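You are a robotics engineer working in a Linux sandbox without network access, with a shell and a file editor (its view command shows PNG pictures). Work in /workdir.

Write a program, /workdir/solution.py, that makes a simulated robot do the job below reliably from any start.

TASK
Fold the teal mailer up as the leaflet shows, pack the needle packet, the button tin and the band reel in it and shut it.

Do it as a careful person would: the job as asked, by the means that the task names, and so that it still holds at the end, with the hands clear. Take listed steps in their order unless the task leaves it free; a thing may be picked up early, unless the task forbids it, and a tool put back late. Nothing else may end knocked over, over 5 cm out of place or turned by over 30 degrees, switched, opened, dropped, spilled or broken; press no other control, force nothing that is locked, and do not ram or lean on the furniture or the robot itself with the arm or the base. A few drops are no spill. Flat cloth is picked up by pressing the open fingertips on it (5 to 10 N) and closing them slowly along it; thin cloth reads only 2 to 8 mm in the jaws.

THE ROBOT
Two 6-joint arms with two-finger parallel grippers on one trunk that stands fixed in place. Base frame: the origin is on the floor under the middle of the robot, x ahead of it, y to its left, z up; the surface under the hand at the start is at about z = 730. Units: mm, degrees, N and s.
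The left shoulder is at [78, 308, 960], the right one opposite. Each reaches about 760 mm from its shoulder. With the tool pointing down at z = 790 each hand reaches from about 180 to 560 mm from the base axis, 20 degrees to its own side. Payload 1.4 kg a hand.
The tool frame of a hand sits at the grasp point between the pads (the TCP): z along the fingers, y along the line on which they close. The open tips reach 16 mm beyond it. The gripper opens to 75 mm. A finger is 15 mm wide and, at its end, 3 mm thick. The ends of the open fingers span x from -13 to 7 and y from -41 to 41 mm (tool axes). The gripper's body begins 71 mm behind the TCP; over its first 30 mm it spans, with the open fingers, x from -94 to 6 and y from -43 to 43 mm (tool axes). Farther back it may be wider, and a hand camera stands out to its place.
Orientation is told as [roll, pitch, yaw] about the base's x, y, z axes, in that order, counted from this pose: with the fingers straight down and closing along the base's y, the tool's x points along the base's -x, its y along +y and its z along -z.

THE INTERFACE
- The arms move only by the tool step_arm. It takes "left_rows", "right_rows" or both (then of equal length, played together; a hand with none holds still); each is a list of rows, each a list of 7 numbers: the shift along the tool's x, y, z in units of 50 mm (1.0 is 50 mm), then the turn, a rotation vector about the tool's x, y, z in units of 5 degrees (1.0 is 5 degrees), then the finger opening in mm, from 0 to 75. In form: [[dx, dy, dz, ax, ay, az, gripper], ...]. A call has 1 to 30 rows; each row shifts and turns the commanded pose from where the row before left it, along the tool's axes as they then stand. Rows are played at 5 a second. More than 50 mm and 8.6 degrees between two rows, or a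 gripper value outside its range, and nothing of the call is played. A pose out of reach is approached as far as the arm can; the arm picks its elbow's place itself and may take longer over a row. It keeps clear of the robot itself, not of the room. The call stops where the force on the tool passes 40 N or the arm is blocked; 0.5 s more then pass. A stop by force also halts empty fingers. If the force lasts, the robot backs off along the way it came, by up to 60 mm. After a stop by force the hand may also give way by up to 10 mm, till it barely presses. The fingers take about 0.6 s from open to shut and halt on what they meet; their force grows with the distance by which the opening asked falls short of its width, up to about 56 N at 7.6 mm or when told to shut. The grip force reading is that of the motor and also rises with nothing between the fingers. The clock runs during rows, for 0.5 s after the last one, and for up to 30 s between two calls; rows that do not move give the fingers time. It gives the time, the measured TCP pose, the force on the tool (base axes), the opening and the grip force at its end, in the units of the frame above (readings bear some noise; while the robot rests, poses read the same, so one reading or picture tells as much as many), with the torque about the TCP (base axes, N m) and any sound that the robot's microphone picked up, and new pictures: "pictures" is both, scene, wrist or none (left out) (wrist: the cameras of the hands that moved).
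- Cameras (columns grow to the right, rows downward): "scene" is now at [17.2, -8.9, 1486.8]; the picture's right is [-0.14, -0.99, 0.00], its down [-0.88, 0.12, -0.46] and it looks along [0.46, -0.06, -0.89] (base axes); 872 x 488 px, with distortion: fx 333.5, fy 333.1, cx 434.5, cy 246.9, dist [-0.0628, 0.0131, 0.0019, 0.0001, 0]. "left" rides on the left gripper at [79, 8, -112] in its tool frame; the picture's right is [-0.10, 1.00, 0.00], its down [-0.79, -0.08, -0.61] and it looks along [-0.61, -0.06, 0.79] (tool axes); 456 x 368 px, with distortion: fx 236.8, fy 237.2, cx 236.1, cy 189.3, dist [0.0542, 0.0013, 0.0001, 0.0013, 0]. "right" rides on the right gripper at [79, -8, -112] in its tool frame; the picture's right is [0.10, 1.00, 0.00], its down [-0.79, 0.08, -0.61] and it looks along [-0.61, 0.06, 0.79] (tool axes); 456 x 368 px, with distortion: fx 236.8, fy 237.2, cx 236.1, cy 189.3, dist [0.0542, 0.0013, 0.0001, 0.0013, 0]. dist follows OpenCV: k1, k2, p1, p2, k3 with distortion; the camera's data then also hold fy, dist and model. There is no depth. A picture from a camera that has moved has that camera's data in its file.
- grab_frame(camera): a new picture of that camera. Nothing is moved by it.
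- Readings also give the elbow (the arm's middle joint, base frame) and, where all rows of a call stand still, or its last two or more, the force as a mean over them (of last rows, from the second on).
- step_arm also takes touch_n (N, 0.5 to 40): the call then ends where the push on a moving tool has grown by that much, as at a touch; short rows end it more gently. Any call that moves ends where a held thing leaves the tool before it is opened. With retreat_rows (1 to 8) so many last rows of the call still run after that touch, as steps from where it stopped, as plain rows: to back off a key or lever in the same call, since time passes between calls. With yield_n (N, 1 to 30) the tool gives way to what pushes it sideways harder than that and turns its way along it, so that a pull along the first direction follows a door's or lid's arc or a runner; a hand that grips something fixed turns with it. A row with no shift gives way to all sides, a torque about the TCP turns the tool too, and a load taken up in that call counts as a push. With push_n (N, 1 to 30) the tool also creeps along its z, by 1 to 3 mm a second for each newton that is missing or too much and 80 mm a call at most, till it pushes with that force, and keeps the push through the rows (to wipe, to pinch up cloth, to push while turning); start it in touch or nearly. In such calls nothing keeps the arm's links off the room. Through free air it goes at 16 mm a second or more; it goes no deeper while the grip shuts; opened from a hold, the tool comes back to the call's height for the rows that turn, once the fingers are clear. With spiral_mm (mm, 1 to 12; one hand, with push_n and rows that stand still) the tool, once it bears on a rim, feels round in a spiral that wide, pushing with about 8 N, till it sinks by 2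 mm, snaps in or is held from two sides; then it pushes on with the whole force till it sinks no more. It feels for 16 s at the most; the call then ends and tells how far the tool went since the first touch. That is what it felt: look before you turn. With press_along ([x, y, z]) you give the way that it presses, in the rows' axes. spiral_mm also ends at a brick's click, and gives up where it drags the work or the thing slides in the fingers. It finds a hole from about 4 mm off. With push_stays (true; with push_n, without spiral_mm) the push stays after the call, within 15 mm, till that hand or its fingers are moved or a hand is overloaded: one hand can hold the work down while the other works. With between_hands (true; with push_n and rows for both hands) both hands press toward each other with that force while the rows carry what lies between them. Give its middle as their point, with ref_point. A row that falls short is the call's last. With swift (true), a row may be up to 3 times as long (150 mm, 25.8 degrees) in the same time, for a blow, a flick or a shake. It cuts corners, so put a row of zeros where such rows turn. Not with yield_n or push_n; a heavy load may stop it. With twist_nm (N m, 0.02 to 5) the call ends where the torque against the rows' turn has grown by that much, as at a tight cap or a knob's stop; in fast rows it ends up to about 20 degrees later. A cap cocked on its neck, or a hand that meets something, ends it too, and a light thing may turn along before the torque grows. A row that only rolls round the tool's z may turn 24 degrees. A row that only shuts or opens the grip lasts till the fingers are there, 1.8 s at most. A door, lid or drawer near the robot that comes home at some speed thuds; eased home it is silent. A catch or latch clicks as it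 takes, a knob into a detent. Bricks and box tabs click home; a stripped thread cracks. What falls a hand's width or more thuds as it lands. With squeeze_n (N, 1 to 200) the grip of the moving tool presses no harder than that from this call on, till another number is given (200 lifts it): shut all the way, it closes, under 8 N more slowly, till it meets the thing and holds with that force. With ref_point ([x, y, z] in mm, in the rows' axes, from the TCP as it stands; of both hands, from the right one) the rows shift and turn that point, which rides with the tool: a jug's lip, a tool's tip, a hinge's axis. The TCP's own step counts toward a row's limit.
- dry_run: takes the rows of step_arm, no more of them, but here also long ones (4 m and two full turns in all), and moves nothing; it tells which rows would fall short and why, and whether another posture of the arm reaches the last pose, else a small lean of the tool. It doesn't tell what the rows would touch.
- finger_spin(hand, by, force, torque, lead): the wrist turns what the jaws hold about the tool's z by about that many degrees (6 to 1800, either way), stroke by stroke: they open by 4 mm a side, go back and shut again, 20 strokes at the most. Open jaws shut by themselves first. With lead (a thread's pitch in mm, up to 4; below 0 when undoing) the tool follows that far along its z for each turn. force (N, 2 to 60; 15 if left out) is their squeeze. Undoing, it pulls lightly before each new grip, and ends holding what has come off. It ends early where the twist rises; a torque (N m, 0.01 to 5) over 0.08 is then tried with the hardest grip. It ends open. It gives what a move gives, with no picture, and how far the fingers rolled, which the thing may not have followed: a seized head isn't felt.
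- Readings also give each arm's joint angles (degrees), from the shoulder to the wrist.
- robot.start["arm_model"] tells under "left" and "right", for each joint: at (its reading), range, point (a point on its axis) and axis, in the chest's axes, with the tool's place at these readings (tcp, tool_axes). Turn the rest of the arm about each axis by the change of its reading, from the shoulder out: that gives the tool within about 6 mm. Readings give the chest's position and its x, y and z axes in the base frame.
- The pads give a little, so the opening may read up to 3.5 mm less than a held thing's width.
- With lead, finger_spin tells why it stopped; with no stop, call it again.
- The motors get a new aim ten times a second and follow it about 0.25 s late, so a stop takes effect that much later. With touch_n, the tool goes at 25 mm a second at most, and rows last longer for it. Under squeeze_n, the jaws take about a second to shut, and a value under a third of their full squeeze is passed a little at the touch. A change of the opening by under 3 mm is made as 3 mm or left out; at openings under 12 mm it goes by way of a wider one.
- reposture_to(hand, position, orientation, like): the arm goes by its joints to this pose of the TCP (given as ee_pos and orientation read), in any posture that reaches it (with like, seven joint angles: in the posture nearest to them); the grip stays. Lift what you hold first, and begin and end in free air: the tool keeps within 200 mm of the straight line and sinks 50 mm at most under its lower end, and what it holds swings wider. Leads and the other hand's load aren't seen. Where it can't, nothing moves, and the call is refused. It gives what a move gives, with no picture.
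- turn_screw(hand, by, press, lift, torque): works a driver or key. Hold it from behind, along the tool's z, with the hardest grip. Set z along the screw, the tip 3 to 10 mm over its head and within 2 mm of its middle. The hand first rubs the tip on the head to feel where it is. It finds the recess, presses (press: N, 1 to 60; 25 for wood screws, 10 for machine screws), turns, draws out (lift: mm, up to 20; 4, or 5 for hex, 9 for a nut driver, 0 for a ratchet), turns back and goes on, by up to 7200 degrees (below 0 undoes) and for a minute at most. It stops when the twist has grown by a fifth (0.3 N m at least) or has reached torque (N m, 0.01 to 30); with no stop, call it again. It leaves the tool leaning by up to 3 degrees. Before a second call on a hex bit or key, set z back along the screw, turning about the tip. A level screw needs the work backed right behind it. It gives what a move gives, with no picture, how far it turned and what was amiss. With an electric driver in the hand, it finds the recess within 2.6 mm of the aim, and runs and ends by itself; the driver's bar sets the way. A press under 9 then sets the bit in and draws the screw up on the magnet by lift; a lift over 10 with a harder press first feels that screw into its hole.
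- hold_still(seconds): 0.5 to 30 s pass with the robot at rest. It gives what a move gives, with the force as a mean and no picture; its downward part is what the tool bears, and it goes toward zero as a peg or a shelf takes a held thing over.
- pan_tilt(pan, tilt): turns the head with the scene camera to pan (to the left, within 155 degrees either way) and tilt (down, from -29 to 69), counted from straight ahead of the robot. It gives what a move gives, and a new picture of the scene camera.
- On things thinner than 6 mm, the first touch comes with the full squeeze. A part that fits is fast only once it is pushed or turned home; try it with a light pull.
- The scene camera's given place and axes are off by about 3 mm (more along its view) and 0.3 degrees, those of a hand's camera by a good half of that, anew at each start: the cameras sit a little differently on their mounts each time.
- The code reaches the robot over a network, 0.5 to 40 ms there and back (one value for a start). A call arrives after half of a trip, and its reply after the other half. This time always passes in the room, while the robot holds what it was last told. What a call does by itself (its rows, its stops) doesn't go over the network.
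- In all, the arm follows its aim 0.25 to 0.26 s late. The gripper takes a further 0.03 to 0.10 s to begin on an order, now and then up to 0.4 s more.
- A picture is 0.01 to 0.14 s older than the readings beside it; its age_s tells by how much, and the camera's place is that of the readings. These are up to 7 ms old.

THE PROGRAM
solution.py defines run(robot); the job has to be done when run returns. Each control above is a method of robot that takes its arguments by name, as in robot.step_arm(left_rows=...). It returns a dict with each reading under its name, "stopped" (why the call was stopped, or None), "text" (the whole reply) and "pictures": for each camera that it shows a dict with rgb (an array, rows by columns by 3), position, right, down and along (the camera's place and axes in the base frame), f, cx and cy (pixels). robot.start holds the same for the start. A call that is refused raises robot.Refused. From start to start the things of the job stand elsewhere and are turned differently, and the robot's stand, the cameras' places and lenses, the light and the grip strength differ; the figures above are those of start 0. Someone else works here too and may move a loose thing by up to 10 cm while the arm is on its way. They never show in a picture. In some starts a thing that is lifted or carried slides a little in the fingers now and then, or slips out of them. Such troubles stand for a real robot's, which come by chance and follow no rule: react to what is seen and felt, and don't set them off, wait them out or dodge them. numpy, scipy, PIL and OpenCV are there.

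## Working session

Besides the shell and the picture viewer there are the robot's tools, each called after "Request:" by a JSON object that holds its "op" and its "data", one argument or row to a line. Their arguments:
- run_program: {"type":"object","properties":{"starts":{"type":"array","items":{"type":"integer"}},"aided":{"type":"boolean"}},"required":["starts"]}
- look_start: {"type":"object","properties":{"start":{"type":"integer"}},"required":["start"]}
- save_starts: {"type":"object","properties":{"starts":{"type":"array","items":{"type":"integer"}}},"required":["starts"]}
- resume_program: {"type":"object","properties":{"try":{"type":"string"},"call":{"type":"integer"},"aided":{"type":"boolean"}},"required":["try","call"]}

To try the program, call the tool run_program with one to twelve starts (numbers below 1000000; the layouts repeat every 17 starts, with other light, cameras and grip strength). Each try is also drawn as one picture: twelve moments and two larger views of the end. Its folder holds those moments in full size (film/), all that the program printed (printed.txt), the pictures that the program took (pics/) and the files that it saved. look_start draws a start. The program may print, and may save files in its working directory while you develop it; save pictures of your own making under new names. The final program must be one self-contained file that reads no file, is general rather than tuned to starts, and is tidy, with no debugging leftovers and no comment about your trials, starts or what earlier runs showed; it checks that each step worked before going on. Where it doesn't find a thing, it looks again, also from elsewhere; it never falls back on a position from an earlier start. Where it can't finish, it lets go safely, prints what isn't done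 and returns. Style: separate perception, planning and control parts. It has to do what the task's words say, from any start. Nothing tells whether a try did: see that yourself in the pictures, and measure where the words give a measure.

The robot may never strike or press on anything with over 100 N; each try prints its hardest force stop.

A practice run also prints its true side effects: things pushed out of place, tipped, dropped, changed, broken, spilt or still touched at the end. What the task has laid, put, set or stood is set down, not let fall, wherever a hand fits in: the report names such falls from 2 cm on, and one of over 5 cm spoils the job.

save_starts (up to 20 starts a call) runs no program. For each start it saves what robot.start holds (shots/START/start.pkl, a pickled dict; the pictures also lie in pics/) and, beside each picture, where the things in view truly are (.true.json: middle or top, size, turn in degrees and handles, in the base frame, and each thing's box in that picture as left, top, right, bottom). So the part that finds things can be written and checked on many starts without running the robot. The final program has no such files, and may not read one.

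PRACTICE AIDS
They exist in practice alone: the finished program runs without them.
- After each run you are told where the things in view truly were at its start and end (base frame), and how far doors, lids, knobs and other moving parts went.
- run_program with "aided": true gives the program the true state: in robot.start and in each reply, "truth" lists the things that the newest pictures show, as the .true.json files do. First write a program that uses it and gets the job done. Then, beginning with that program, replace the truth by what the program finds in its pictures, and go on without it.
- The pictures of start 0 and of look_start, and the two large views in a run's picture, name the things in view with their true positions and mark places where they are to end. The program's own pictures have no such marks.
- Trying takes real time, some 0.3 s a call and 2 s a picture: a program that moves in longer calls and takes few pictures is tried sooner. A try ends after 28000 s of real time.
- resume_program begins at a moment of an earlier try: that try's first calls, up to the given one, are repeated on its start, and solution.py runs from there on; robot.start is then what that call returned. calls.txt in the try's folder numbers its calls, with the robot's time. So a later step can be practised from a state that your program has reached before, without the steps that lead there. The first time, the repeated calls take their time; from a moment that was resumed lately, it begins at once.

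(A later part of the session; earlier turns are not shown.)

```bash
cd /workdir && cat dev/ex.py
```

```text
from bot2 import *
from box import on
X,Y,Z=np.eye(3)
def other(h): return 'left' if h=='right' else 'right'
def Rx(a): return rv2R([a,0,0])
def Ry(a): return rv2R([0,a,0])
def walkR(az,t,pitch,yaw,roll):
    R=T(az,t,roll); d=T(az,90)[:,2]; x=R[:,0]
    R=rv2R(np.cross(x,[0,0,-1.])*pitch)@R
    return rv2R(np.cross(x,d)*yaw)@R
def hold(b,h,p,R,g,F=18,via=()):
    p=np.array([*p,3.])
    b.go(h,*via,(p+Z*50,R,g),step=35,ang=7)
    b.go(h,(p+Z*10,),(p+Z*2,),(None,None,None,-Z*F),step=12)
def unhold(b,h,up=50):
    p,R=b.tip(h,0,True); b.go(h,(None,None,None,Z*0),(p+Z*up,),step=20)
def walk(b,h,E,az,roll,F=4,pic=None,g=75):
    """get the lower finger under the edge point E; az is the way the fingers push"""
    W=lambda t,p,y: walkR(az,t,p,y,roll); d=T(az,90)[:,2]; f=-int(np.sign(W(15,0,0)[2,1])); E=np.array([*E,0.])
    go=lambda *W,**k: b.go(h,*W,f=f,**k)
    go((E-d*12+Z*40,W(12,0,-8),g),step=30,ang=7)
    go((E-d*10+Z*8,),(E-d*10,None,None,-Z),step=8)
    go((E-d,None,None,d-Z),(None,None,None,d*F-Z),step=4)
    go((None,None,None,d*F),(E-d+Z*7,),step=2,pic=pic)
    go((None,W(12,22,-8)),(None,W(12,22,12)),(None,W(35,22,12)),pic=pic)
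    go((E+d*8+Z*7,W(45,10,5),None,d*2),step=4,pic=pic)
    return f
def stub(b): return getattr(b.rb,'stub',0)==1
def drag(b,goal,yaw,F=6,mu=.45,gain=1.05,y=0,d=185,Rs=None,P=None):
    da=yaw-b.m['yaw']; Q=Rz(gain*da); t=gain*b.M.T@(np.array([*goal,730.])-b.c); u=X; c=np.array([0,y,3.])
    P={h:np.array([*P[h],3.]) for h in P} if P else {'left':c-u*d,'right':c+u*d}; R=Rs or {'left':b.M.T@tool(-30,20),'right':b.M.T@tool(85,15)}
    b.move({h:[(P[h]+Z*50,R[h],0)] for h in P},step=35,ang=7)
    b.move({h:[(P[h]+Z*8,),(P[h]+Z,),(None,None,None,-Z*F)] for h in P},step=12)
    P1={h:Q@P[h]+t for h in P}; n=int(max(np.linalg.norm(P1[h]-P[h]) for h in P)/10)+1
    Fh={h:unit(P1[h]-P[h])*mu*(F+2) for h in P}
    b.move({h:[(None,None,None,Fh[h]-Z*F)]+[(Rz(gain*da*i/n)@P[h]+t*i/n+Z,Rz(gain*da*i/n*(Rs is not None))@R[h]) for i in range(1,n+1)] for h in P},step=30,A=None)
    for i in range(0):
        for h in P:
            e=(P1[h]-b.tip(h)[0])*[1,1,0]; Fh[h]=Fh[h]+e*.2
        b.move({h:[(None,None,None,Fh[h]-Z*F)] for h in P})
    b.move({h:[(None,None,None,-Z*F),(None,None,None,Z*0),(P1[h]+Z*40,)] for h in P},step=20,A=None)
    if stub(b): m=mailer(b.rb.r); m['centre']=[*goal,731]; m['yaw']=yaw
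    b.look('scene',True); Pr('  now',b.m['centre'],b.m['yaw'])
def thing(b,name):
    for e in [dict(r=b.rb.start)]+b.log:
        for t in e['r'].get('truth',[]):
            if t['name']==name: out=t
    return out
def W2M(b,p): return b.M.T@(np.array([*p[:2],730.])-b.c)
def park(b,h,src,dst,yaw0=0,yaw1=0,lean=10,w=75):
    R0_,R1_=[b.M.T@tool(0,lean)@Rz(-y) for y in(yaw0,yaw1)]; a,c=W2M(b,src),W2M(b,dst)
    b.go(h,(a+Z*70,R0_,w),step=35,ang=7); b.go(h,(a+Z*3,),step=15)
    b.go(h,(None,None,0),squeeze_n=20); b.go(h,(a+Z*60,),(c+Z*60,R1_),(c+Z*15,),(c+Z*3,),step=25,ang=7)
    b.go(h,(None,None,w),(None,),(None,),squeeze_n=200); b.go(h,(c+Z*70,),step=25)

def hand(s): return 'right' if s>0 else 'left'
def Ts(s,az,t,r=0): return T(s*az,t,s*r)
def V(s,x,y,z): return np.array([s*x,y,z],float)
def wait(b,t): b.rec(b.rb.hold_still(seconds=t))
def carry(b,goal,yaw,B=80):
    A={'B':B}; P=on(A,'B',56,238); R=Rx(B-90)@T(90,75,0)
    b.go('right',(P+X*60+Z*20,R,70),(P,),step=25,ang=7); b.go('right',(None,None,0),pic='wrist')
    b.A=A={'B':79}; P=on(A,'B',56,238); R=Rx(-11)@T(90,75,0); b.go('right',(P,R),A=None)
    da=yaw-b.m['yaw']; t=b.M.T@(np.array([*goal,730.])-b.c)
    b.go('right',*[(Rz(da*u)@P+t*u+Z,Rz(da*u)@R) for u in np.linspace(0,1,13)],step=25,A=None,pic='both')
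    if stub(b): m=mailer(b.rb.r); m['centre']=[*goal,731]; m['yaw']=yaw
    b.look('scene',True)

def pinch(b,s,x=35,F=8,z=26,goal=None):
    h=hand(s); R=Ts(s,90,32,0); p=V(s,x,-55,z)
    b.go(h,(p+V(s,35,-3,70),R,40),step=30,ang=7); b.go(h,(p+V(s,0,-2,0),),step=15); b.go(h,(None,None,0)); b.A={**b.A,'F':90}
    if goal:
        b.look('scene',True); da=goal[2]-b.m['yaw']; t=b.M.T@(np.array([*goal[:2],730.])-b.c); p,R=b.tip(h,0,True)
        b.go(h,(p+Z*2,),(Rz(da)@p+t+Z*2,Rz(da)@R),step=10,A=None); p=Rz(da)@p+t
        if stub(b): m=mailer(b.rb.r); m['centre']=[*goal[:2],731]; m['yaw']=goal[2]
    b.go(h,(p,None,None,-Z*F),pic='both',A=None); b.look('scene',True)
def unpinch(b,s):
    h=hand(s); p,R=b.tip(h,0,True); b.go(h,(None,None,None,Z*0)); b.go(h,(p-Y*2,None,36),(None,),(p+V(s,35,-3,70),),step=20); b.A={**b.A,'F':82}
def ear(b,s,sy,hold_s=8,top=143):
    e=('r' if s>0 else 'l')+('f' if sy<0 else 'b')+'e'; h=hand(s); A0={**b.A,'B':90 if sy<0 else b.A['B']}
    O=np.array([(45,45,120),(45,40,120),(75,30,150),(105,35,180)] if sy<0 else [(105,45,120),(85,45,120),(75,48,120),(72,52,120)])
    R=lambda a:Ts(s,*[np.interp(a,[-10,45,90,143],O[:,i]) for i in range(3)]); P=lambda a,o=5:on({**A0,e:a},e,s*127,sy*(54+np.interp(a,[60,143],[32,23])),o)
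    b.go(h,(V(s,190,P(-15)[1],80),R(-15),0),step=30,ang=7); b.go(h,(P(-15)+V(s,35,0,0),),(P(-15),),step=20)
    def sweep(seq,F=1.5,**k): b.go(h,*[(P(a),R(a),0,(P(a,0)-P(a,1))*F) for a in seq],step=20,ang=6,pic='scene',A=lambda u:{**A0,e:np.interp(u,[0,1],[seq[0],seq[-1]])},**k)
    sweep([0,10,20])
    for q in([30,40],[50,60],[70,80],[90,100],[110,120],[130,top]): sweep(q,adapt=.6)
    pass; b.A={**A0,e:140}; wait(b,hold_s)
    b.go(h,*[(P(a)*[1,1,0]+Z*P(top)[2],R(a),0,Z*0) for a in(125,105,85,70)],step=20,ang=7,A=None,pic='scene'); b.A={**A0,e:85}
    b.go(h,(P(70)+V(s,40,0,0),),(P(70)+V(s,80,-10,35),),step=20,ang=7,pic='scene')

def flapA(s,u):
    n='r' if s>0 else 'l'; return {n+'o':min(u,90),n+'t':np.clip(u-90,0,90),n+'i':np.clip(u-180,0,90)}
def flapP(s,u,y=0,out=3,x=205): return on(flapA(s,u),('r' if s>0 else 'l')+'i',s*x,y,out)

def flapR(s,u): return T(0,np.interp(u,[0,30,90,150],[10,12,28,35]),0,s*np.interp(u,[0,45,90,130,180,210],[50,52,42,25,8,0]))
def flap_up(b,s,y=-5,F0=10):
    h,o=hand(s),hand(-s); p,Ro=b.tip(o,0,True)
    b.move({h:[(V(s,235,y,80),flapR(s,0),0)]},step=30,ang=7)
    c=V(-s,93,0,0); up=lambda u:(c+Ry(-s*12*u)@(p-c)+Z*12*u,Ry(-s*12*u)@Ro)
    b.go(o,(p,None,None,Z*0),up(1),step=20,ang=3,A=None)
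    b.go(h,(V(s,245,y,20),),(V(s,203,y,16),),step=20,A=None,pic='both')
    b.move({o:[up(.66),up(.33),up(0),(p,None,None,-Z*F0)],h:[(V(s,202,y,26),),(V(s,200,y,36),),(flapP(s,25,y,9),)]},A=None,pic='scene')
def flap_sweep(b,s,seq,y=-5,pic='scene',**k):
    h=hand(s); A0=dict(b.A); W=[]
    P=lambda u,k=0:flapP(s,u,y,np.interp(u,[20,60,90],[10,4,3])*(1-k),np.interp(u,[35,83,190,240],[205,178,178,200]))
    for u in seq:
        n=unit(P(u,1)-P(u)); W.append((P(u),flapR(s,u),float(np.clip(100-s*P(u)[0],0,75)) if u>100 else 0,n*np.interp(u,[30,85,110,180,190,240],[.5,1.5,5,6,7,3])))
    b.go(h,*W,f=s,step=20,ang=7,pic=pic,A=lambda t:{**A0,**flapA(s,np.interp(t,[0,1],[seq[0],seq[-1]]))},**k); b.A={**A0,**flapA(s,seq[-1])}
def flap_roll(b,s,y=-5):
    h=hand(s)
    for q in([83,90],[105,120,135],[150,165,180],[190,200],[210,220],[230,240]): flap_sweep(b,s,q,y,adapt=.5,pic='scene')
    latch(b,s,y)
def latch(b,s,y=-5):
    h=hand(s); b.A={**b.A,**flapA(s,270)}; still=[(None,)]*3
    W=lambda o,z,F=0:(V(s,94.5-o/2,y,z),flapR(s,270),o,-Z*F)
    b.go(h,W(36,16,3),W(36,15),step=8,A=None,pic='scene')
    for i in range(4):
        r=b.go(h,*([W(o,15+(36-o)*.8) for o in range(33,11,-3)] if i==0 else [W(15,20),W(15,30)]),W(9,38),*still,pic='scene',A=None); c='heard' in r; Pr(r[h+'_grasp_force'])
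        r=b.go(h,W(9,22,8),(None,),step=4,pic='scene',A=None); c=c or 'heard' in r; Pr(r[h+'_grasp_force'])
        b.go(h,W(9,b.tip(h)[0][2]),A=None)
        if c or stub(b): break
    b.go(h,(None,None,36),(None,),(V(s,89.5,y-30,95),),pic='both',A=None)
def square(b,s,B0=78,B1=93,t=30):
    h=hand(s); P=lambda B:on({'B':B},'B',s*105,176); R=lambda B:Rx(B-90)@Ts(s,90,60,0)
    b.go(h,(P(B0)-R(B0)[:,2]*48,R(B0+3),75),(P(B0),),step=25,ang=7,pic='wrist'); b.go(h,(None,None,0),A=None)
    b.go(h,(P(B1),R(B1-1)),step=10,A=None,pic='both'); b.A={**b.A,'B':88}
    wait(b,t); b.look()
    b.go(h,(P(88),R(88),50),(None,),(P(88)-R(88)[:,2]*55,),pic='both',A=None)

def press(b,h,k,x,f,to=146.5):
    sy=1 if k=='B' else -1; P=lambda a:on({k:a},k,x,sy*104,3); n=unit([0,-.35*sy,-1])
    def ang(): p=b.tip(h,f)[0]; return np.degrees(np.arctan2(p[2]-1.5,sy*p[1]-54))
    b.go(h,(P(141),None,None,n*5),f=f,keep=1,A=None,pic='scene'); Pr('  ang',ang())
    for F in(10,14,17,20,23,26,26,26):
        b.go(h,(P(147),None,None,n*F),f=f,keep=1,A=None); Pr('  ang',ang())
        if ang()>to or stub(b): break
    b.look(); b.go(h,(P(145),None,None,n*5),f=f,keep=1,A=None); wait(b,8)
def back_over(b,h='right'):
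    f=-1
    def P(a): return on({'B':a},'B',55,np.interp(a,[90,140],[230,224]),2)
    def R(a): return T(np.interp(a,[0,45,90,143],[90,90,120,120]),np.interp(a,[0,15,45,100,143],[45,55,58,55,40]),np.interp(a,[0,45,100,143],[90,55,40,55]))
    def sweep(seq): b.go(h,*[(P(a),R(a),60,Z*0) for a in seq],f=f,step=25,ang=12,pic='scene',A=None)
    sweep((120,130,140)); wait(b,5); sweep((130,120,110,100,90,76)); b.A={'B':76}
    b.go(h,(P(76)+X*100,),f=f)
    R=T(135,67,70); P=lambda a,o=4,x=-20:on({'B':a},'B',x,106,o)
    b.go(h,(P(70,25,150)+Z*50,R,0),(P(70,25,100),),(P(70,15),),step=25,ang=7)
    def sweep(seq,F=0,**k): b.go(h,*[(P(a),R,0,(P(a,0)-P(a,1))*F) for a in seq],step=25,ang=7,pic='scene',A=lambda u:{'B':np.interp(u,[0,1],[seq[0],seq[-1]])},**k)
    sweep([75,85,95],1.5); sweep([105,115],2.5,adapt=.6); sweep([125,135],3,adapt=.6)
    press(b,h,'B',-20,0)
    sweep([135,120,105,90,75]); b.A={'B':88}
    b.go(h,(P(70,25,100),),(P(70,25,150)+Z*50,),([160,80,190],T(110,58,40),60),step=25,ang=7,pic='scene')
def front_wall(b,s=-1):
    h='left'; RF=lambda t:Ts(s,0,t,-90)@Ry(-20); R0_=RF(45); f=-int(np.sign(R0_[2,1]))
    p,R=b.tip('right',0,True)
    b.go(h,(V(s,120,-120,90),Ts(s,30,25,-40),75),(V(s,52,-140,40),R0_),f=f,step=30,ang=7)
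    b.go('right',(p+Z*50,Rx(-7)@R),pic='scene',A=None)
    b.go(h,(V(s,52,-138,10),),(V(s,50,-104,10),),f=f,step=10,pic='wrist')
    b.move({'right':[(p+Z*25,),(p,R)],h:[(V(s,50,-100,9),),(V(s,50,-98,8),)]},f={h:f},step=10,pic='both',A=None); b.go('right',(None,None,70),A=None)
    b.go('right',(p+X*40,Rx(-3)@T(90,66,0)),(V(1,150,35,170),T(85,55,0)),(V(1,150,0,120),T(85,48,0),54),pic='scene')
    hold(b,'right',(35,0),T(84,45),54,22); b.look('scene',True)
    A0=dict(b.A)
    def sweep(seq,x,F=4,**k): b.go(h,*[(on({'F':a},'F',x,-np.interp(a,[20,50],[99,104]),np.interp(a,[0,20,60],[3,8,3])),RF(np.interp(a,[0,20,90,140],[45,46,45,35])),np.interp(a,[0,60,140],[75,70,40]),Rx(-a)@Z*F) for a in seq],f=f,step=25,ang=12,pic='scene',A=lambda u:{**A0,'F':np.interp(u,[0,1],[seq[0],seq[-1]])},**k); b.A={**A0,'F':seq[-1]}
    sweep((20,),-50)
    for a in(35,50,65,80,92): sweep((a-7,a),-50,adapt=.6)
    sweep((80,65,50),-50,F=1); sweep((35,),-50,F=0)
    unhold(b,'right',30); hold(b,'right',(175,0),T(72,37),72,22); b.look('scene',True)
    sweep((35,),35,F=0); sweep((50,65),35,F=1.5); sweep((80,92),35,F=3.5)
    for a in(107,122,137): sweep((a-7,a),35,F=3.5,adapt=.6)
    press(b,h,'F',30,f); sweep((130,110,90),35,F=1); sweep((70,),35,F=0)
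    b.A={**A0,'F':88}; b.go(h,(V(s,-20,-110,90),),(V(s,120,-100,120),Ts(s,45,30,30),0),step=30,ang=7,pic='scene')

def WP(s,B,x=48,y=192): return on({'B':B},'B',s*x,y)
def WR(s,B): return Rx(B-90)@Ts(s,90,60,0)
def wing_hold(b,s,B0=79,B1=86,F=8):
    h=hand(s); R=WR(s,B0+3); P=WP(s,B0)
    b.go(h,(P-R[:,2]*115,R,75),step=30,ang=7,pic='wrist'); b.go(h,(P,),step=20); b.go(h,(None,None,0),A=None)
    b.go(h,(WP(s,B1),WR(s,B1)),(None,None,None,-Z*F),step=10,A=None,pic='both'); b.A={**b.A,'B':B1}
def wing_free(b,s):
    h=hand(s); p,R=b.tip(h,0,True); b.go(h,(None,None,None,Z*0)); b.go(h,(None,None,50),(None,),(p-R[:,2]*115,),A=None)

BOX={'B':89,'F':89,'lfe':90,'rfe':90,'lbe':90,'rbe':90,**flapA(1,270),**flapA(-1,270)}
def lid_hold(b,s,F=8):
    h=hand(s); R=Ts(s,90,70,0); P=on(b.A,'Lid',s*64,172)
    b.go(h,(P-R[:,2]*100,R,60),step=30,ang=7); b.go(h,(P,),step=20); b.go(h,(None,None,0),A=None)
    b.go(h,(None,None,None,-Z*F),A=None,pic='scene')
def track(b,h,P,R,N,u0,u1,du,f0,fmax=8,tol=3,g=0,f=0,A=None,pic='scene'):
    u=u0; F=f0; U=np.arange(u0-20,u1+20,.5); PU=np.array([P(x) for x in U])
    for i in range(int((u1-u0)/du*2)+4):
        un=min(u+du,u1); um=(u+un)/2
        b.go(h,(P(um),R(um),g,N(um)*F),(P(un),R(un),g,N(un)*F),f=f,step=20,ang=7,pic=pic,A=A(un) if A else None)
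        u=un if stub(b) else U[np.linalg.norm(PU-b.tip(h,f)[0],axis=1).argmin()]
        Fn=b.force(h,f,1); F=float(np.clip(Fn@N(u)/(N(u)@N(u)),0,fmax)) if not stub(b) else f0; Pr('   u',u,'F',round(F,1))
        if u>=u1-tol: return True
def tuck(b,s,top=100):
    h=hand(s); A0=dict(b.A); R=Ts(s,90,55,15); P=lambda t,o=5,x=55:on({**A0,'Tk':t},'Tk',s*x,263,o)
    b.go(h,(P(10,8,155)-Z*15,R,0),(P(-20,8,125),),(P(-20,8),),step=30,ang=7)
    track(b,h,P,lambda u:R,lambda u:P(u,0)-P(u,1),-5,top,20,3)
    b.go(h,*[(P(a),R,0,Z*0) for a in(80,60,40)],A=None); b.A={**A0,'Tk':55}; b.go(h,(P(40,8,150),),pic='scene')
def wing(b,s,top=149,hold_s=8):
    h=hand(s); e=('r' if s>0 else 'l')+'w'; A0=dict(b.A)
    O=np.array([(95,57,120),(78,57,120),(62,58,120),(60,60,120),(60,63,120)]); R=lambda a:Ts(s,*[np.interp(a,[-10,45,90,125,155],O[:,i]) for i in range(3)])
    P=lambda a,o=5:on({**A0,e:a},e,s*121,166,o)
    b.go(h,(P(-20)+V(s,45,0,10),R(-20),0),step=30,ang=7); b.go(h,(P(-20),),step=20)
    track(b,h,P,R,lambda u:P(u,0)-P(u,1),-5,top,22,2)
    wait(b,hold_s); b.look(); b.go(h,*[(P(a),R(a),0,Z*0) for a in(130,110,90,70)],A=None); b.A={**A0,e:90}
    b.go(h,(P(70)+V(s,60,0,10),),step=20,pic='scene')
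def backstop(b,s,x=30):
    h=hand(s); R=Ts(s,108,48,100)
    b.go(h,(V(s,150,30,90),Ts(s,90,50,70),0),(V(s,125,72,55),R),(V(s,x,72,40),),step=30,ang=7); b.go(h,(V(s,x,62,40),),pic='scene')
def shut(b,s,x=-20):
    h=hand(s); A0=dict(b.A); R=Ts(s,25,45,70)
    P=lambda L,t,o=4:on({**A0,'Lid':L,'Tk':t},'Tk',s*x,259,o)
    def F(L,t):
        Jm=np.array([P(L+1,t,0)-P(L,t,0),P(L,t+1,0)-P(L,t,0)])[:,1:]*180/np.pi
        return np.r_[0,np.linalg.solve(Jm,[150*min(1,L/14),145*np.clip((t-55)/45,0,1)])]
    b.go(h,(V(s,120,-70,190),R,0),(P(0,50,25),),step=30,ang=7)
    for q in([(0,55),(3,70),(8,82)],[(20,92),(30,99)],[(40,106),(48,111)],[(55,113)],[(60,112)],[(65,109)]):
        b.go(h,*[(P(L,t),R,0,F(L,t)) for L,t in q],step=15,pic='both',adapt=.6*(q[0][0]>0),A={**A0,'Lid':q[-1][0],'Tk':q[-1][1]} if len(q)==1 else None)
def wall_hold(b,s,F=8):
    h=hand(s); R=Ts(s,0,45,0); p=V(s,89.5,-22,38)
    b.go(h,(p+V(s,10,-45,55),R,36),step=30,ang=7); b.go(h,(p+V(s,0,-30,35),),(p,),step=15); b.go(h,(None,None,0),A=None); b.go(h,(None,None,None,-Z*F),pic='both',A=None)
def wall_free(b,s):
    h=hand(s); p,R=b.tip(h,0,True); b.go(h,(None,None,None,Z*0),A=None); b.go(h,(None,None,36),(None,),(p+V(s,0,-35,42),),(p+V(s,60,-35,50),),step=20,A=None)
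def tuck_hold(b,s,t=55,F=5):
    h=hand(s); R=Rx(t)@Ts(s,90,68,0); P=on({**b.A,'Tk':t},'Tk',s*50,248)
    b.go(h,(P-R[:,2]*70,R,50),step=30,ang=7); b.go(h,(P,),step=20,pic='wrist'); b.go(h,(None,None,0),A=None)
    b.go(h,(None,None,None,-Z*F),A=None,pic='scene')
def tuck_free(b,s):
    h=hand(s); p,R=b.tip(h,0,True); b.go(h,(None,None,None,Z*0),A=None); b.go(h,(None,None,40),(None,),(p-R[:,2]*75,),A=None)

def tuck2(b,s,top=105,x=38,y=267,fmax=13,ff=1.2):
    h,o=hand(s),hand(-s); A0=dict(b.A); R=Ts(s,90,52,15); p0=b.tip(o)[0]; sh=np.zeros(3)
    P=lambda t,out=5,x=x:on({**A0,'Tk':t},'Tk',s*x,y,out)+sh
    N=lambda t:P(t,0)-P(t,1)
    b.go(h,(P(10,8,155)-Z*15,R,0),(P(-20,8,125),),(P(-20,8),),step=30,ang=7)
    u=-5;F=3;U=np.arange(-30,top+20,.5)
    for i in range(14):
        un=min(u+18,top); um=(u+un)/2
        b.move({h:[(P(t),R,0,N(t)*F) for t in(um,un)],o:[(None,None,None,-Z*8-N(t)*[0,1,0]*F*ff) for t in(um,un)]},step=20,ang=7,pic='scene',A=None)
        sh=(b.tip(o)[0]-p0)*[1,2,0]
        p=b.tip(h)[0]; u=un if stub(b) else U[np.linalg.norm(np.array([P(t) for t in U])-p,axis=1).argmin()]
        F=float(np.clip(b.force(h,0,1)@N(u),0,fmax)); Pr('   u',u,'F',round(F,1),'sh',sh,'tip',p,'r',np.linalg.norm((p-on(A0,'Tk',0,221.5)-sh)[1:]).round())
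        if u>=top-4: break
    wait(b,8)
    b.move({h:[(P(a),R,0,Z*0) for a in(80,60,40)],o:[(None,None,None,-Z*8)]},A=None); b.A={**A0,'Tk':55}; b.go(h,(P(40,8,150),),pic='scene')

def SR(s,th,phi=30): return Rx(th)@Ts(s,90,phi,0)
def crease_lid(b,s,top=72,t=66):
    h=hand(s); A0=dict(b.A); R=lambda L:SR(s,np.interp(L,[0,60],[-8,5]),np.interp(L,[0,60],[42,30])); f=-int(np.sign(R(0)[1,1]))
    P=lambda L,o=1.5:on({**A0,'Lid':L,'Tk':t},'Tk',s*5,238,o)
    def N(L): d=unit(P(L+1)-P(L)); return unit(d*.6-Z*np.interp(L,[0,50],[1,.5]))*np.interp(L,[0,30],[1.5,1])
    b.go(h,(P(0,45)+V(s,60,0,0),R(0),75),f=f,step=30,ang=7,joint=1); b.go(h,(P(0,30),),(P(0,3),),f=f,pic='both')
    ok=track(b,h,P,R,N,0,top,12,2.5,fmax=7,g=75,f=f,pic='both')
    wait(b,8); b.go(h,*[(P(L),R(L),75,Z*0) for L in(65,55,45,35)],(P(35)+Z*25,),f=f,A=None,pic='both'); b.A={**A0,'Lid':43}
def straddle(b,s,L,t,r=44,phi=30):
    A={**b.A,'Lid':L,'Tk':t}; p=on(A,'Tk',s*5,221.5+r,1.5); q=on(A,'Lid',s*5,221.5-r,1.5); d=q-p
    return (p+q)/2,SR(s,np.degrees(np.arctan2(d[2],d[1])),phi),min(75,np.linalg.norm(d))
def shut2(b,s,x=-15):
    h,o=hand(s),hand(-s); A0=dict(b.A); f=-int(np.sign(SR(s,0)[1,1])); sh=np.zeros(3)
    def pose(L,t,r,g=None,th=None):
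        A={**A0,'Lid':L,'Tk':t}; p=on(A,'Tk',s*x,221.5+r,1.5); d=on(A,'Lid',s*x,221.5-r,1.5)-p
        return p+sh,SR(s,np.degrees(np.arctan2(d[2],d[1])) if th is None else th,np.interp(L,[0,50],[42,30])),g or min(75,np.linalg.norm(d))
    b.go(h,(pose(0,66,16,75,-8)[0]+V(s,40,0,45),SR(s,-8,42),75),f=f,step=30,ang=7,joint=1); b.go(h,(pose(0,66,16)[0]+Z*25,),(pose(0,66,16)[0]+Z*3,),f=f)
    b.go(h,(*pose(10,68,16,75,-8),[0,-1,-3]),(*pose(22,68,18,75,-10),[0,-.7,-3]),(*pose(34,70,24,75,-14),[0,0,-3]),f=f,pic='both',A=None)
    backstop(b,-s,25); b.go(o,(V(-s,25,59,48),),A=None); y0=b.tip(o)[0][1]
    for L,t,r in((42,72,38),(46,85,42),(48,100,43),(50,115,43),(50,115,43),(57,115,42),(64,113,41)):
        Fy=np.interp(t,[70,115],[.3,3.3])
        b.move({h:[(*pose(L,t,r),[0,Fy,-2.8]),(None,)],o:[(None,None,None,-Y*Fy*.6)]},f={h:f},pic='both',A=None,adapt=.6); Pr(b.tip(h,f)[0],b.tip(h,f)[0]-b.tip(h,f,1)[0],b.force(h,f))
def shut3(b,s,x=-15):
    h,o=hand(s),hand(-s); A0=dict(b.A); f=int(np.sign(SR(s,0)[1,1]))
    P=lambda L,r:on({**A0,'Lid':L},'Lid',s*x,221.5-r,1.5); N=lambda L:Rx(L)@-Y
    b.go(o,(V(-s,25,75,45),None,None,Z*0),(V(-s,135,80,55),),A=None)
    b.go(h,(P(60,52),SR(s,33),47,-Z*2),(P(68,50),SR(s,36),47,-Z*2),f=f,pic='both',A=None,adapt=.6)
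    b.go(h,(P(68,48),SR(s,15),54,N(68)*3),f=f,pic='both',A=None,keep=1)
    b.go(h,(P(72,45),SR(s,0),75,N(72)*4),f=f,pic='both',A=None,keep=1)
    b.go(h,(P(82,40),SR(s,0),75,N(82)*5),f=f,pic='both',A=None)
    b.go(h,(P(90,35),SR(s,-8),75,N(90)*10),f=f,pic='both',A=None)
    b.go(h,(None,None,None,Z*0),(P(90,35)+Z*40,),f=f,pic='both',A=None); wait(b,10); b.look()
```

```bash
cd /workdir && cat dev/harness.py dev/stub2.py dev/bot2.py dev/build.py dev/sheet.py dev/show.py; ls runs | tail -25
```

```text
"""dev only: runs the job with logging, truth comparison and stage snapshots"""
import sys,pickle,traceback,builtins,time,copy,importlib.util,os; sys.path.insert(0,'/workdir')
import numpy as np
np.set_printoptions(precision=1,suppress=True,linewidth=200)
import final as F
_f=[None]
def Pr(*a):
    if _f[0] is None: _f[0]=open('out.txt','w')
    builtins.print(*a,file=_f[0],flush=True)
TN={'front wall':'front','back wall':'back','lid':'lid','tuck flap':'tuck'}
for h in('left','right'):
    for a,b in {'front ear':'front ear','back ear':'back ear','outer wall':'outer','wall top':'top','inner wall':'inner','lid wing':'wing'}.items(): TN[f'{h} {a}']=f'{h} {b}'
short=lambda n:''.join(w[0] for w in n.split()) if ' ' in n else n[0].upper()
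def truth(r):
    v={}
    for t in r.get('truth',[]):
        n=t['name']
        if n=='teal mailer': v.update(x=t['centre'][0],y=t['centre'][1],yaw=t['yaw'],tilt=t['tilt'])
        elif n.startswith('teal mailer ') and n[12:] in TN: v[TN[n[12:]]]=ANG(t)
        elif n in('needle packet','button tin','band reel'): v[n]=(np.array(t['centre']),t['yaw'],t['tilt'])
    return v
def ANG(t): return t.get('now',0)
class Tap:
    def __init__(s,robot,n=0): s.rb=robot; s.start=robot.start; s.Refused=robot.Refused; s.log=[]; s.n=n; s.rig=None; s.true={}; s.t=0
    def __getattr__(s,name):
        def call(**k):
            r=getattr(s.rb,name)(**k); s.n+=1; s.t=r.get('time',s.t); s.true.update(truth(r))
            fr=[f for f in traceback.extract_stack()[:-1] if f.filename.endswith('final.py') and f.name not in('play','move','go','fly','view','<listcomp>','attempt','run','take','wait')]
            s.log.append(dict(n=s.n,call=name,r={a:b for a,b in r.items() if a!='text'},where=' '.join(f'{f.name}:{f.lineno}' for f in fr[-3:]),mailer=s.rig and s.rig.mailer.values))
            if r.get('stopped'): Pr(f'#{s.n} STOP',r['stopped'],s.log[-1]['where'])
            for a in r:
                if a=='heard' or ' hand' in a: Pr(f'#{s.n} NOTE',a,r[a])
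            return r
        return call
def instrument(tap,verbose):
    look=F.look
    def look2(rig,*c,**k):
        try: return look(rig,*c,**k)
        finally:
            m=rig.mailer; t=tap.true; who=traceback.extract_stack()[-2].name
            d=f"d({m['x']-t['x']:.0f},{m['y']-t['y']:.0f},{F.wrap(m.yaw-t['yaw']):.0f})" if 'x' in t else ''
            Pr(f"#{tap.n} {who} ({m['x']:.0f},{m['y']:.0f},{m.yaw:.0f}) {d}",' '.join(f"{short(n)}={m[n]:.0f}/{t.get(n,np.nan):.0f}" for n in F.PANELS if n in c or abs(m[n]-t.get(n,m[n]))>7))
    F.look=look2
    mv=F.Rig.move
    def move(s,paths,fingers=None,*a,**k):
        r=mv(s,paths,fingers,*a,**k); info={}
        for h in paths:
            f=(fingers or {}).get(h,0); p=s.tip(h,f)[0]; info[h]=(p,p-s.tip(h,f,True)[0],s.push(h,f),s.arms[h].gap)
        tap.log[-1]['info']=info
        return r
    F.Rig.move=move
    def pr(*a): Pr(f'#{tap.n} >>>',*a); builtins.print(*a)
    F.print=pr
def runner(first=0,last=99,prev=None,extra=None,verbose=0,tries=None):
    """prev: run folder whose snapshot before stage `first` is resumed"""
    def run(robot):
        tap=Tap(robot); instrument(tap,verbose); snaps={}
        if prev:
            snaps=pickle.load(open(f'/workdir/runs/{prev}/snaps.pkl','rb')); tap.n,blob=snaps[first]; job=pickle.loads(blob); job.rig.robot=tap; snaps={k:v for k,v in snaps.items() if k<=first}
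        else: job=F.Job(F.Rig(tap))
        tap.rig=job.rig
        def snap(i):
            job.rig.robot=None; keep=job.sightings
            if i>1: job.sightings=[]
            snaps[i]=(tap.n,pickle.dumps(job)); job.rig.robot=tap; job.sightings=keep
        try:
            for i,(name,stage) in enumerate(job.stages()):
                if first<=i<=last:
                    snap(i); Pr(f'== {i} {name} from #{tap.n} t={tap.t:.0f}'); F.attempt(job.rig,stage,*([tries] if tries else [])); snap(i+1)
            if extra: extra(job,tap)
            Pr(f'== end #{tap.n} t={tap.t:.0f}')
        except Exception: Pr(traceback.format_exc()[-500:])
        finally:
            pickle.dump(dict(start=tap.start,log=tap.log),open('log.pkl','wb')); pickle.dump(snaps,open('snaps.pkl','wb'))
    return run
"""dry run of the whole job on ideal arms, with clearance warnings:  stub2.py first last start..."""
import sys,os,pickle,json,glob,traceback; sys.path.insert(0,'/workdir/dev'); sys.path.insert(0,'/workdir')
import final as F
from final import *
from scipy.spatial.transform import Rotation as Rot
np.set_printoptions(precision=0,suppress=True,linewidth=200)
class Stub:
    class Refused(Exception): pass
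    def __init__(s,start):
        s.start=start; s.r=dict(start); s.n=0; s.t=0; s.arms={h:Arm(start,h) for h in SIDES}; s.rig=None
    def step_arm(s,**k):
        r=dict(s.r); s.n+=1
        for h,a in s.arms.items():
            rows=k.get(a.name+'_rows',[])
            for w in rows:
                if norm(w[:3])>1 or norm(w[3:6])*5>8.6 or not 0<=w[6]<=75: raise s.Refused(f'call {s.n} {w}')
                r[a.name+'_opening']=max(w[6],2.5)
            q=s.rig.arms[h].goal+BACKLASH*s.rig.arms[h].slide; q=q+FLEX*(s.rig.arms[h].command-q); p,R=a.chain.pose(q)
            r[a.name+'_ee_pos']=list(p); r[a.name+'_orientation']=list(Rot.from_matrix(R@FINGERS_DOWN).as_euler('xyz',degrees=True)); r[a.name+'_joint angles']=np.insert(q,2,0)
        r['heard']='a click'; s.t+=.5+.2*max(len(k.get(h+'_rows',[])) for h in('left','right')); r['time']=s.t; s.r=r; return r
    def grab_frame(s,**k): s.n+=1; return s.r
    hold_still=pan_tilt=grab_frame
def panel_gap(m,C,r):
    out={}; L=m.local(C)
    for (n,(R,t)),o in zip(panel_frames(m.folds).items(),OUTLINES):
        P=(L-t)@R; a=o[:,:2]; b=np.roll(a,-1,0); e=b-a; d=P[:,None,:2]-a; u=((d*e).sum(2)/(e*e).sum(1)).clip(0,1); dist=np.linalg.norm(d-u[...,None]*e,axis=2).min(1)
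        c=e[:,0]*d[...,1]-e[:,1]*d[...,0]; dist[(c>0).all(1)|(c<0).all(1)]=0; out[n]=(np.hypot(dist,P[:,2])-r-1.5)
    return out
SEEN={}; W=[None]; LOW=[]; ALL=int(os.environ.get('ALL',0))
def where(): return ' '.join(f'{f.name}:{f.lineno}' for f in [f for f in traceback.extract_stack() if f.filename.endswith('final.py') and f.name not in('play','move','go','fly','<listcomp>','attempt')][-2:])
mv=Rig.move; pl=Rig.play
def move(s,*a,**k): s.free=k.get('by_joints'); return mv(s,*a,**k)
def play(s,plan,*a):
    N=len(next(iter(plan.values()))); worst={}; job=W[0]
    def note(k,v,lim,i):
        if v<min(lim,worst.get(k,(999,))[0]): worst[k]=(round(v),f'{i}/{N}')
    for i in range(N) if W[1] else []:
        S={h:a_.errors.spheres(*(plan[h][i][:2] if h in plan else (a_.goal,a_.opening))) for h,a_ in s.arms.items()}
        note('arms',(np.linalg.norm(S[1][0][:,None]-S[-1][0],axis=2)-S[1][1][:,None]-S[-1][1]).min(),12,i)
        for h in plan:
            C,r=S[h]; n=NAME[h][0]+':'; note(n+'body',body_clearance(C,r),3,i); note(n+'leaflet',leaflet_clearance(C,r,job.foot),-5,i); note(n+'joint',s.arms[h].chain.margin(plan[h][i][0]),5,i)
            note(n+'table',(C[4:,2]-r[4:]).min()-730,1,i)
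            if not any(x in where() for x in('pick_up','park','pack','drag')):
                low=C[:,2]-r<752
                if W[2]>1: LOW.append(np.c_[C[low,:2],r[low]])
                for t in job.things: note(n+t.kind,min(np.linalg.norm(C[low,:2]-t.place[:2],axis=1)-r[low],default=99)-t.radius,5,i)
            if s.free or ALL:
                k0=0 if s.free else 6
                for p,v in panel_gap(s.mailer,C[k0:],r[k0:]).items(): note(n+p,v.min(),8 if s.free else 3,i)
    if worst:
        e=SEEN.setdefault(where(),{})
        for k,v in worst.items():
            if v[0]<e.get(k,(999,))[0]: e[k]=(*v,W[3])
    return pl(s,plan,*a)
Rig.move=move; Rig.play=play; Rig.view=lambda s,c=0:None
OUT={('back',0,24.5):16,('back',0,49):27,('back',30,100):80,('back',60,102):88,('front',0,17.5):5,('front',0,70):46,('front',55,104):88}
def look(rig,*c,choices=(),cameras=()):
    if len(choices)>1 and len(choices[0])==1:
        (n,lo),=choices[0].items(); k=(n,lo,choices[-1][n])
        if k in OUT: rig.mailer=rig.mailer.but({n:OUT[k]})
    return 0
F.look=look; F.check_grip=lambda *a:None
def seek(rig,kind,near,*a,**k): return min([t for t in W[0].things if t.kind==kind],key=lambda t:norm(t.place-near))
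F.seek=seek; Job.find_things=lambda s:go_home(s.rig)
def calibrate(s,count):
    for side in SIDES:
        for way in survey_poses(s.rig,side,s.foot,count,len(s.blanks)): s.rig.fly(side,way._replace(tip=way.tip+Z*25),way,PAUSE,frame=ROOM)
        go_home(s.rig,side)
    s.blanks.append(0)
Job.calibrate=calibrate; Job.find_blank=lambda s:None
if os.path.exists('/workdir/dev/stub_more.py'): exec(open('/workdir/dev/stub_more.py').read())
FOOT=[695,707,703,659,631,719,700,700,599,635,750,747,650,763,695,755,719]
if __name__=='__main__':
    first,last=int(sys.argv[1]),int(sys.argv[2])
    for st in map(int,sys.argv[3:]):
        s=Stub(pickle.load(open(f'/workdir/shots/{st}/start.pkl','rb'))); job=Job(Rig(s)); s.rig=job.rig
        T=json.load(open(glob.glob(f'/workdir/shots/{st}/**/*scene.true.json',recursive=True)[0])); T=T if isinstance(T,list) else T['things']; T={t['name']:t for t in T}
        m=T['teal mailer']; job.rig.mailer=Mailer(x=m['centre'][0],y=m['centre'][1],yaw=m['yaw']); job.foot=FOOT[st]
        job.things=[Thing('packet' if n[0]=='n' else 'disc',np.r_[T[n]['centre'][:2],730],T[n]['yaw']) for n in('needle packet','band reel','button tin') if n in T]
        for i,(name,stage) in enumerate(job.stages()[:last+1]):
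            W[:]=[job,i>=first,i,st]
            try: stage()
            except Failed as e: print(st,name,'FAILED',e,where(),' '.join(f'{f.name}:{f.lineno}' for f in traceback.extract_tb(e.__traceback__)[1:-3])); break
        print(st,s.n,round(s.t),end='; ')
    print()
    for k,v in SEEN.items(): print(k,' '.join(f'{a}={b[0]}@{b[1]}s{b[2]}' for a,b in v.items()))
    if LOW: pickle.dump(np.vstack(LOW),open('/tmp/low.pkl','wb'))
from lib import *
from coll import *
import box
OFF={'left':([-0.31,0.61,0.29,-2.15,1.62,0.78],[-8.15,-4.37,1.67],[-0.5,-0.5,-5]),'right':([0.71,0.87,-0.35,-1.35,1.36,-0.8],[-2.44,-0.69,3.25],[1,1.5,-1.5])}
LAG=np.array([.17,.66,.35,.2,.3,.3])
KP=np.array([80,80,80,10,10,10.])
HH=('left','right')
SH={'front wall':'F','back wall':'B','lid':'Lid','tuck flap':'Tk','left front ear':'lfe','right front ear':'rfe','left back ear':'lbe','right back ear':'rbe','left outer wall':'lo','right outer wall':'ro','left wall top':'lt','right wall top':'rt','left inner wall':'li','right inner wall':'ri','left lid wing':'lw','right lid wing':'rw'}
class Bot2:
    def __init__(s,robot,prev=None):
        s.rb=robot; s.r=robot.start; s.log=[]; s.n=0; s.states={}
        s.I={h:np.zeros(6) for h in HH}
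        if prev:
            run,n=prev; s.states=pickle.load(open(f'/workdir/runs/{run}/states.pkl','rb')); s.__dict__.update(s.states[n]); s.states={k:v for k,v in s.states.items() if k<=n}
            s.qc=dict(s.qc); s.qt=dict(s.qt); s.sg=dict(s.sg); s.g=dict(s.g); s.F=dict(s.F); s.I=dict(s.I)
        else:
            s.K={h:Kin(robot.start,h) for h in HH}
            s.qc={h:s.qm(h) for h in HH}; s.qt=dict(s.qc); s.sg={h:np.zeros(6) for h in HH}; s.g={h:75. for h in HH}; s.F={h:np.zeros(3) for h in HH}; s.see(s.r)
    def see(s,r):
        m=mailer(r)
        if m: s.M=Rz(m['yaw']); s.c=np.array([*m['centre'][:2],730.]); s.m=m
    def qm(s,h): return s.K[h].ik(np.array(s.r[h+'_ee_pos']),Rof(s.r[h+'_orientation']),np.array(s.r[h+'_joint angles'])[J],False)[0]
    def true(s,h,q):
        o=OFF[h]; p,R=s.K[h].fk(q+o[0]); return p+o[1]+R@o[2],R
    def inv(s,h,p,R,q0):
        o=OFF[h]; q,e=s.K[h].ik(p-o[1]-R@o[2],R,q0+o[0],False); q=q-o[0]; K=s.K[h]
        if e>1 or (q<K.rng[:,0]+2).any() or (q>K.rng[:,1]-2).any(): raise ValueError(f'unreachable {h} {p} {q} {e}')
        return q
    def tipoff(s,h,f,g=None):
        return np.array([0,f*((s.g[h] if g is None else g)/2+1),16.])
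    def tip(s,h,f=0,target=False):
        p,R=s.true(h,s.qt[h] if target else s.qm(h)); return s.M.T@(p+R@s.tipoff(h,f)-s.c),s.M.T@R
    def rec(s,r,tag=''):
        s.r=r; s.n+=1; s.log.append(dict(r=r,tag=tag,n=s.n))
        if r.get('stopped'): Pr('   STOP',r['stopped'])
        for k in r:
            if not (k.startswith(('left_','right_','chest','head')) or k in('text','time','stopped','pictures','truth','arm_model','taken','stops so far') or 'allow' in k): Pr('   NOTE',k,r[k])
        s.keep()
    def keep(s):
        s.states[s.n]={k:(dict(v) if isinstance(v,dict) else v) for k,v in s.__dict__.items() if k in('K','qc','qt','sg','g','F','M','c','m','n','I')}
    def move(s,paths,step=20,ang=5,f=None,**k):
        """paths: hand -> [(tip in mailer frame, R in mailer frame, opening)]; f: hand -> finger (-1,0,1) the tip refers to"""
        Q={}; joint=k.pop('joint',0)
        for h,W in paths.items():
            ff=(f or {}).get(h,0); p,R=s.tip(h,ff,True); q=s.qt[h]; Q[h]=[]; g0=s.g[h]; F0=s.F[h]
            for w in W:
                p1=np.array(w[0],float) if w[0] is not None else p; R1=w[1] if len(w)>1 and w[1] is not None else R; g=w[2] if len(w)>2 and w[2] is not None else g0; F1=np.array(w[3],float) if len(w)>3 else F0
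                rv=R2rv(R.T@R1); n=int(max(1,np.ceil(np.linalg.norm(p1-p)/step-1e-3),np.ceil(np.linalg.norm(rv)/min(ang,7)-1e-3),np.ceil(abs(g-g0)/15) if ff else 1,np.ceil(np.linalg.norm(F1-F0)/1.5-1e-3)))
                if joint:
                    Ri=s.M@R1; pi=s.c+s.M@p1-Ri@s.tipoff(h,ff,g); w=pi+Ri@[-44,0,-167]; sy=300 if h=='left' else -300
                    q1=s.inv(h,pi,Ri,np.array([np.degrees(np.arctan2(w[1]-sy,w[0]-60))*(-1 if h=='left' else 1),30,70,30,90,0.])); n=int(max(n,np.ceil(np.abs(q1-q).max()/4.5)))
                    Q[h]+=[(q+(q1-q)*i/n,g,F0+(F1-F0)*i/n,Ri@s.tipoff(h,ff,g)) for i in range(1,n+1)]; q=q1; n=0
                for i in range(1,n+1):
                    gi=g0+(g-g0)*i/n if ff else g
                    Ri=s.M@R@rv2R(rv*i/n); pi=s.c+s.M@(p+(p1-p)*i/n)-Ri@s.tipoff(h,ff,gi)
                    q=s.inv(h,pi,Ri,q); Q[h].append((q,gi,F0+(F1-F0)*i/n,Ri@s.tipoff(h,ff,gi)))
                p,R,g0,F0=p1,R1,g,F1
        N=max(map(len,Q.values()))
        for h in Q: Q[h]+=[Q[h][-1]]*(N-len(Q[h]))
        pic=k.pop('pic',None); ad=k.pop('adapt',0); I0=dict(s.I)
        lim=np.array([2,2,2,8,8,8.]); I1={h:np.clip(s.I[h]+ad*(s.qt[h]-s.qm(h))*(getattr(s.rb,'stub',0)!=1),-lim,lim) if ad else s.I[h]*k.get('keep',0) for h in Q}; k.pop('keep',0)
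        cl=[]
        for i in range(N):
            Sp={h:spheres(s.K[h],h,*(Q[h][i][:2] if h in Q else (s.qt[h],s.g[h]))) for h in HH}
            cl.append([*np.min([body_clear(Sp[h][0]+OFF[h][1],Sp[h][1]) for h in Q],0),arms_clear(Sp['left'],Sp['right'])[0]])
        cl=np.array(cl)
        A=k.pop('A',getattr(s,'A',None))
        if A is not None and getattr(s.rb,'stub',0)==1:
            worst={}
            for i in range(N):
                Ai=A(i/max(1,N-1)) if callable(A) else A
                for h in [h for h in HH if h in Q or s.g[h]>0]:
                    C,r=spheres(s.K[h],h,*(Q[h][i][:2] if h in Q else (s.qt[h],s.g[h]))); C=(C-s.c)@s.M
                    far=np.ones(len(r),bool); far[[13,14,15,21,22,23]]=False
                    for kk,v in {**box.clear(Ai,C[far],r[far]),'table':(C[far,2]-r[far]).min()}.items():
                        if not(kk=='F' and s.g[h]==0 and Ai.get('F')==90 and v>-8) and v<min(8,worst.get(h[0]+':'+kk,(99,))[0]): worst[h[0]+':'+kk]=(round(v),i)
            if worst: Pr('   near before',s.n+1,N,worst)
        if getattr(s.rb,'stub',0)==1:
            for h in Q:
                qq=np.array([x[0] for x in Q[h]]); mg=np.minimum(qq-s.K[h].rng[:,0],s.K[h].rng[:,1]-qq).min(0)
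                if mg.min()<8: Pr('   joint before',s.n+1,h,mg.argmin()+1,mg.min().round())
        if (cl.min(0)<[16,20,10,5]).any(): Pr('   tight before',s.n+1,cl.min(0),cl.argmin(0),N)
        for i in range(0,N,30):
            rows={}
            for h in Q:
                rows[h]=[]
                for j,(q,g,F,lev) in enumerate(Q[h][i:i+30]):
                    s.I[h]=I0[h]+(I1[h]-I0[h])*(i+j+1)/N
                    s.sg[h]=np.clip(s.sg[h]+(q-s.qt[h])/0.15,-1,1); qc=q+s.I[h]+LAG*s.sg[h]+np.degrees(s.jt(h,q,lev).T@(s.M@F)/KP); s.F[h]=F
                    p,R=s.K[h].fk(s.qc[h]); p1,R1=s.K[h].fk(qc)
                    rv=R2rv(R.T@R1)
                    if np.linalg.norm(rv)>8.4: R1=R@rv2R(rv*8.4/np.linalg.norm(rv)); qc=s.K[h].ik(p1,R1,qc,False)[0]
                    rows[h].append([float(x) for x in(*(R.T@(p1-p)/50),*(R2rv(R.T@R1)/5),g)]); s.qc[h]=qc; s.qt[h]=q; s.g[h]=g
            kk=dict(k)
            if pic and i+30>=N: kk['pictures']=pic
            r=s.rb.step_arm(**{h+'_rows':rows[h] for h in rows},**kk); s.rec(r)
            bad=[h for h in HH if r['stopped'] or any(x.startswith(h+' hand') for x in r)]
            for h in bad: s.qc[h]=s.qm(h); s.qt[h]=s.qm(h); s.sg[h]=np.zeros(6); s.F[h]=np.zeros(3); s.I[h]=np.zeros(6); s.keep()
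            if bad and not r['stopped']: raise ValueError('short')
            if bad: break
        for h in Q: s.show(h,(f or {}).get(h,0))
        if pic: s.tell(r)
        return r
    def jt(s,h,q,lev):
        Jm=s.K[h].jac(q); return (Jm[:3]*180/np.pi+np.cross(Jm[3:].T,lev).T)/1000
    def force(s,h,f=0,net=0):
        q=s.qm(h); Jt=s.jt(h,q,s.true(h,q)[1]@s.tipoff(h,f)); W=1/(np.radians(LAG+.15)*KP)
        return s.M.T@np.linalg.lstsq(Jt.T*W[:,None],np.radians(s.qc[h]-q-LAG*s.sg[h]*net)*KP*W,rcond=None)[0]
    def go(s,h,*W,f=0,**k): return s.move({h:list(W)},f={h:f},**k)
    def show(s,h,f=0):
        p,R=s.tip(h,f); t,T=s.tip(h,f,True)
        Pr(f'#{s.n} {h[0]} tip',p,'err',p-t,'F',s.force(h,f),'o',s.r[h+'_opening'])
    def tell(s,r):
        m=mailer(r); d=''
        if m: d=f"{s.M.T@(m['centre']-s.c)} {m['yaw']-s.m['yaw']} tilt {m['tilt']}"
        Pr('     ',d,' '.join(f'{SH[k]}={v:.0f}' for k,v in sorted(angles(r).items()) if abs(v)>.9))
    def look(s,cam='scene',update=False):
        r=s.rb.grab_frame(camera=cam); s.n+=1; s.log.append(dict(r=r,tag='grab',n=s.n,state=s.r)); s.tell(r)
        if update: s.see(r)
        s.keep(); return r
    def save(s):
        pickle.dump(dict(start=s.rb.start,log=s.log),open('log.pkl','wb')); pickle.dump(s.states,open('states.pkl','wb'))
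def T(az,tilt,roll=0,side=0):
    """tool in the mailer frame; az counted from +Y toward -X (left)"""
    return tool(az+90,tilt,roll,side)
def runner(fn,prev=None):
    def run(robot):
        b=Bot2(robot,prev)
        try: fn(b)
        except Exception:
            import traceback; Pr(traceback.format_exc()[-700:])
        finally: b.save()
    return run
import glob
open('/workdir/final.py','w').write(''.join(open(f).read() for f in sorted(glob.glob('/workdir/src/*.py'))))
import sys,pickle,glob,numpy as np,cv2
from PIL import Image
run=sorted(glob.glob(f'/workdir/runs/{sys.argv[1]}*'))[-1]; L=pickle.load(open(run+'/log.pkl','rb'))
sel=[int(a) for a in sys.argv[3:]]; cams=sys.argv[2]; ims=[]
for e in L['log']:
    if sel and e['n'] not in sel: continue
    for c,p in e['r'].get('pictures',{}).items():
        if c[0] not in cams: continue
        im=p['rgb']
        if c=='scene': im=cv2.resize(im[110:390,265:612],(456,368),interpolation=cv2.INTER_CUBIC)
        else: im=im[::-1,::-1]
        im=(255*(im/255)**.7).astype(np.uint8).copy(); cv2.putText(im,f"{e['n']}{c[0]}",(4,20),0,.7,(255,255,0),2); ims.append(im)
ims=ims[-12:]
w=min(4,len(ims))
while len(ims)%w: ims.append(ims[0]*0)
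Image.fromarray(np.vstack([np.hstack(ims[i:i+w]) for i in range(0,len(ims),w)])).save('/tmp/a.png')
import sys; sys.path.insert(0,'/workdir')
from final import *
from PIL import Image
def overlay(v,m,zoom=2,crop=None,label=''):
    ed=Edges(v,m,2.5); im=(255*(v.rgb/255)**.7).astype(np.uint8); im[v.clear==0]=im[v.clear==0]//2+[60,0,0]
    im=cv2.resize(im,None,fx=zoom,fy=zoom,interpolation=cv2.INTER_CUBIC)
    px=v.pixels(place_pieces(panels_in_camera(v,m),ed.flat))
    for p,e,f,s in zip(px,ed.expected,ed.found,ed.shift):
        if e: cv2.circle(im,tuple(int(round(c)) for c in (p+.5)*zoom-.5),1+(zoom>2),(255,0,0) if not f else (0,255,0) if abs(s)<1.2 else (255,255,0),-1)
    if crop: im=im[crop[1]*zoom:crop[3]*zoom,crop[0]*zoom:crop[2]*zoom].copy()
    cv2.putText(im,str(label),(4,20),0,.6,(255,255,0),2)
    return im
def sheet(ims,w=2,name='/tmp/a.png'):
    H=max(i.shape[0] for i in ims); W=max(i.shape[1] for i in ims); ims=[np.pad(i,((0,H-i.shape[0]),(0,W-i.shape[1]),(0,0))) for i in ims]
    w=min(w,len(ims))
    while len(ims)%w: ims.append(ims[0]*0)
    Image.fromarray(np.vstack([np.hstack(ims[i:i+w]) for i in range(0,len(ims),w)])).save(name)
045_start14
046_start14
047_start14
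048_start14
049_start14
050_start14
051_start14
052_start14
053_start14
054_start14
055_start14
056_start14
057_start14
058_start14
059_start14
060_start14
061_start14
062_start14
063_start14
064_start14
065_start14
066_start0
066_start12
066_start14
066_start2
```

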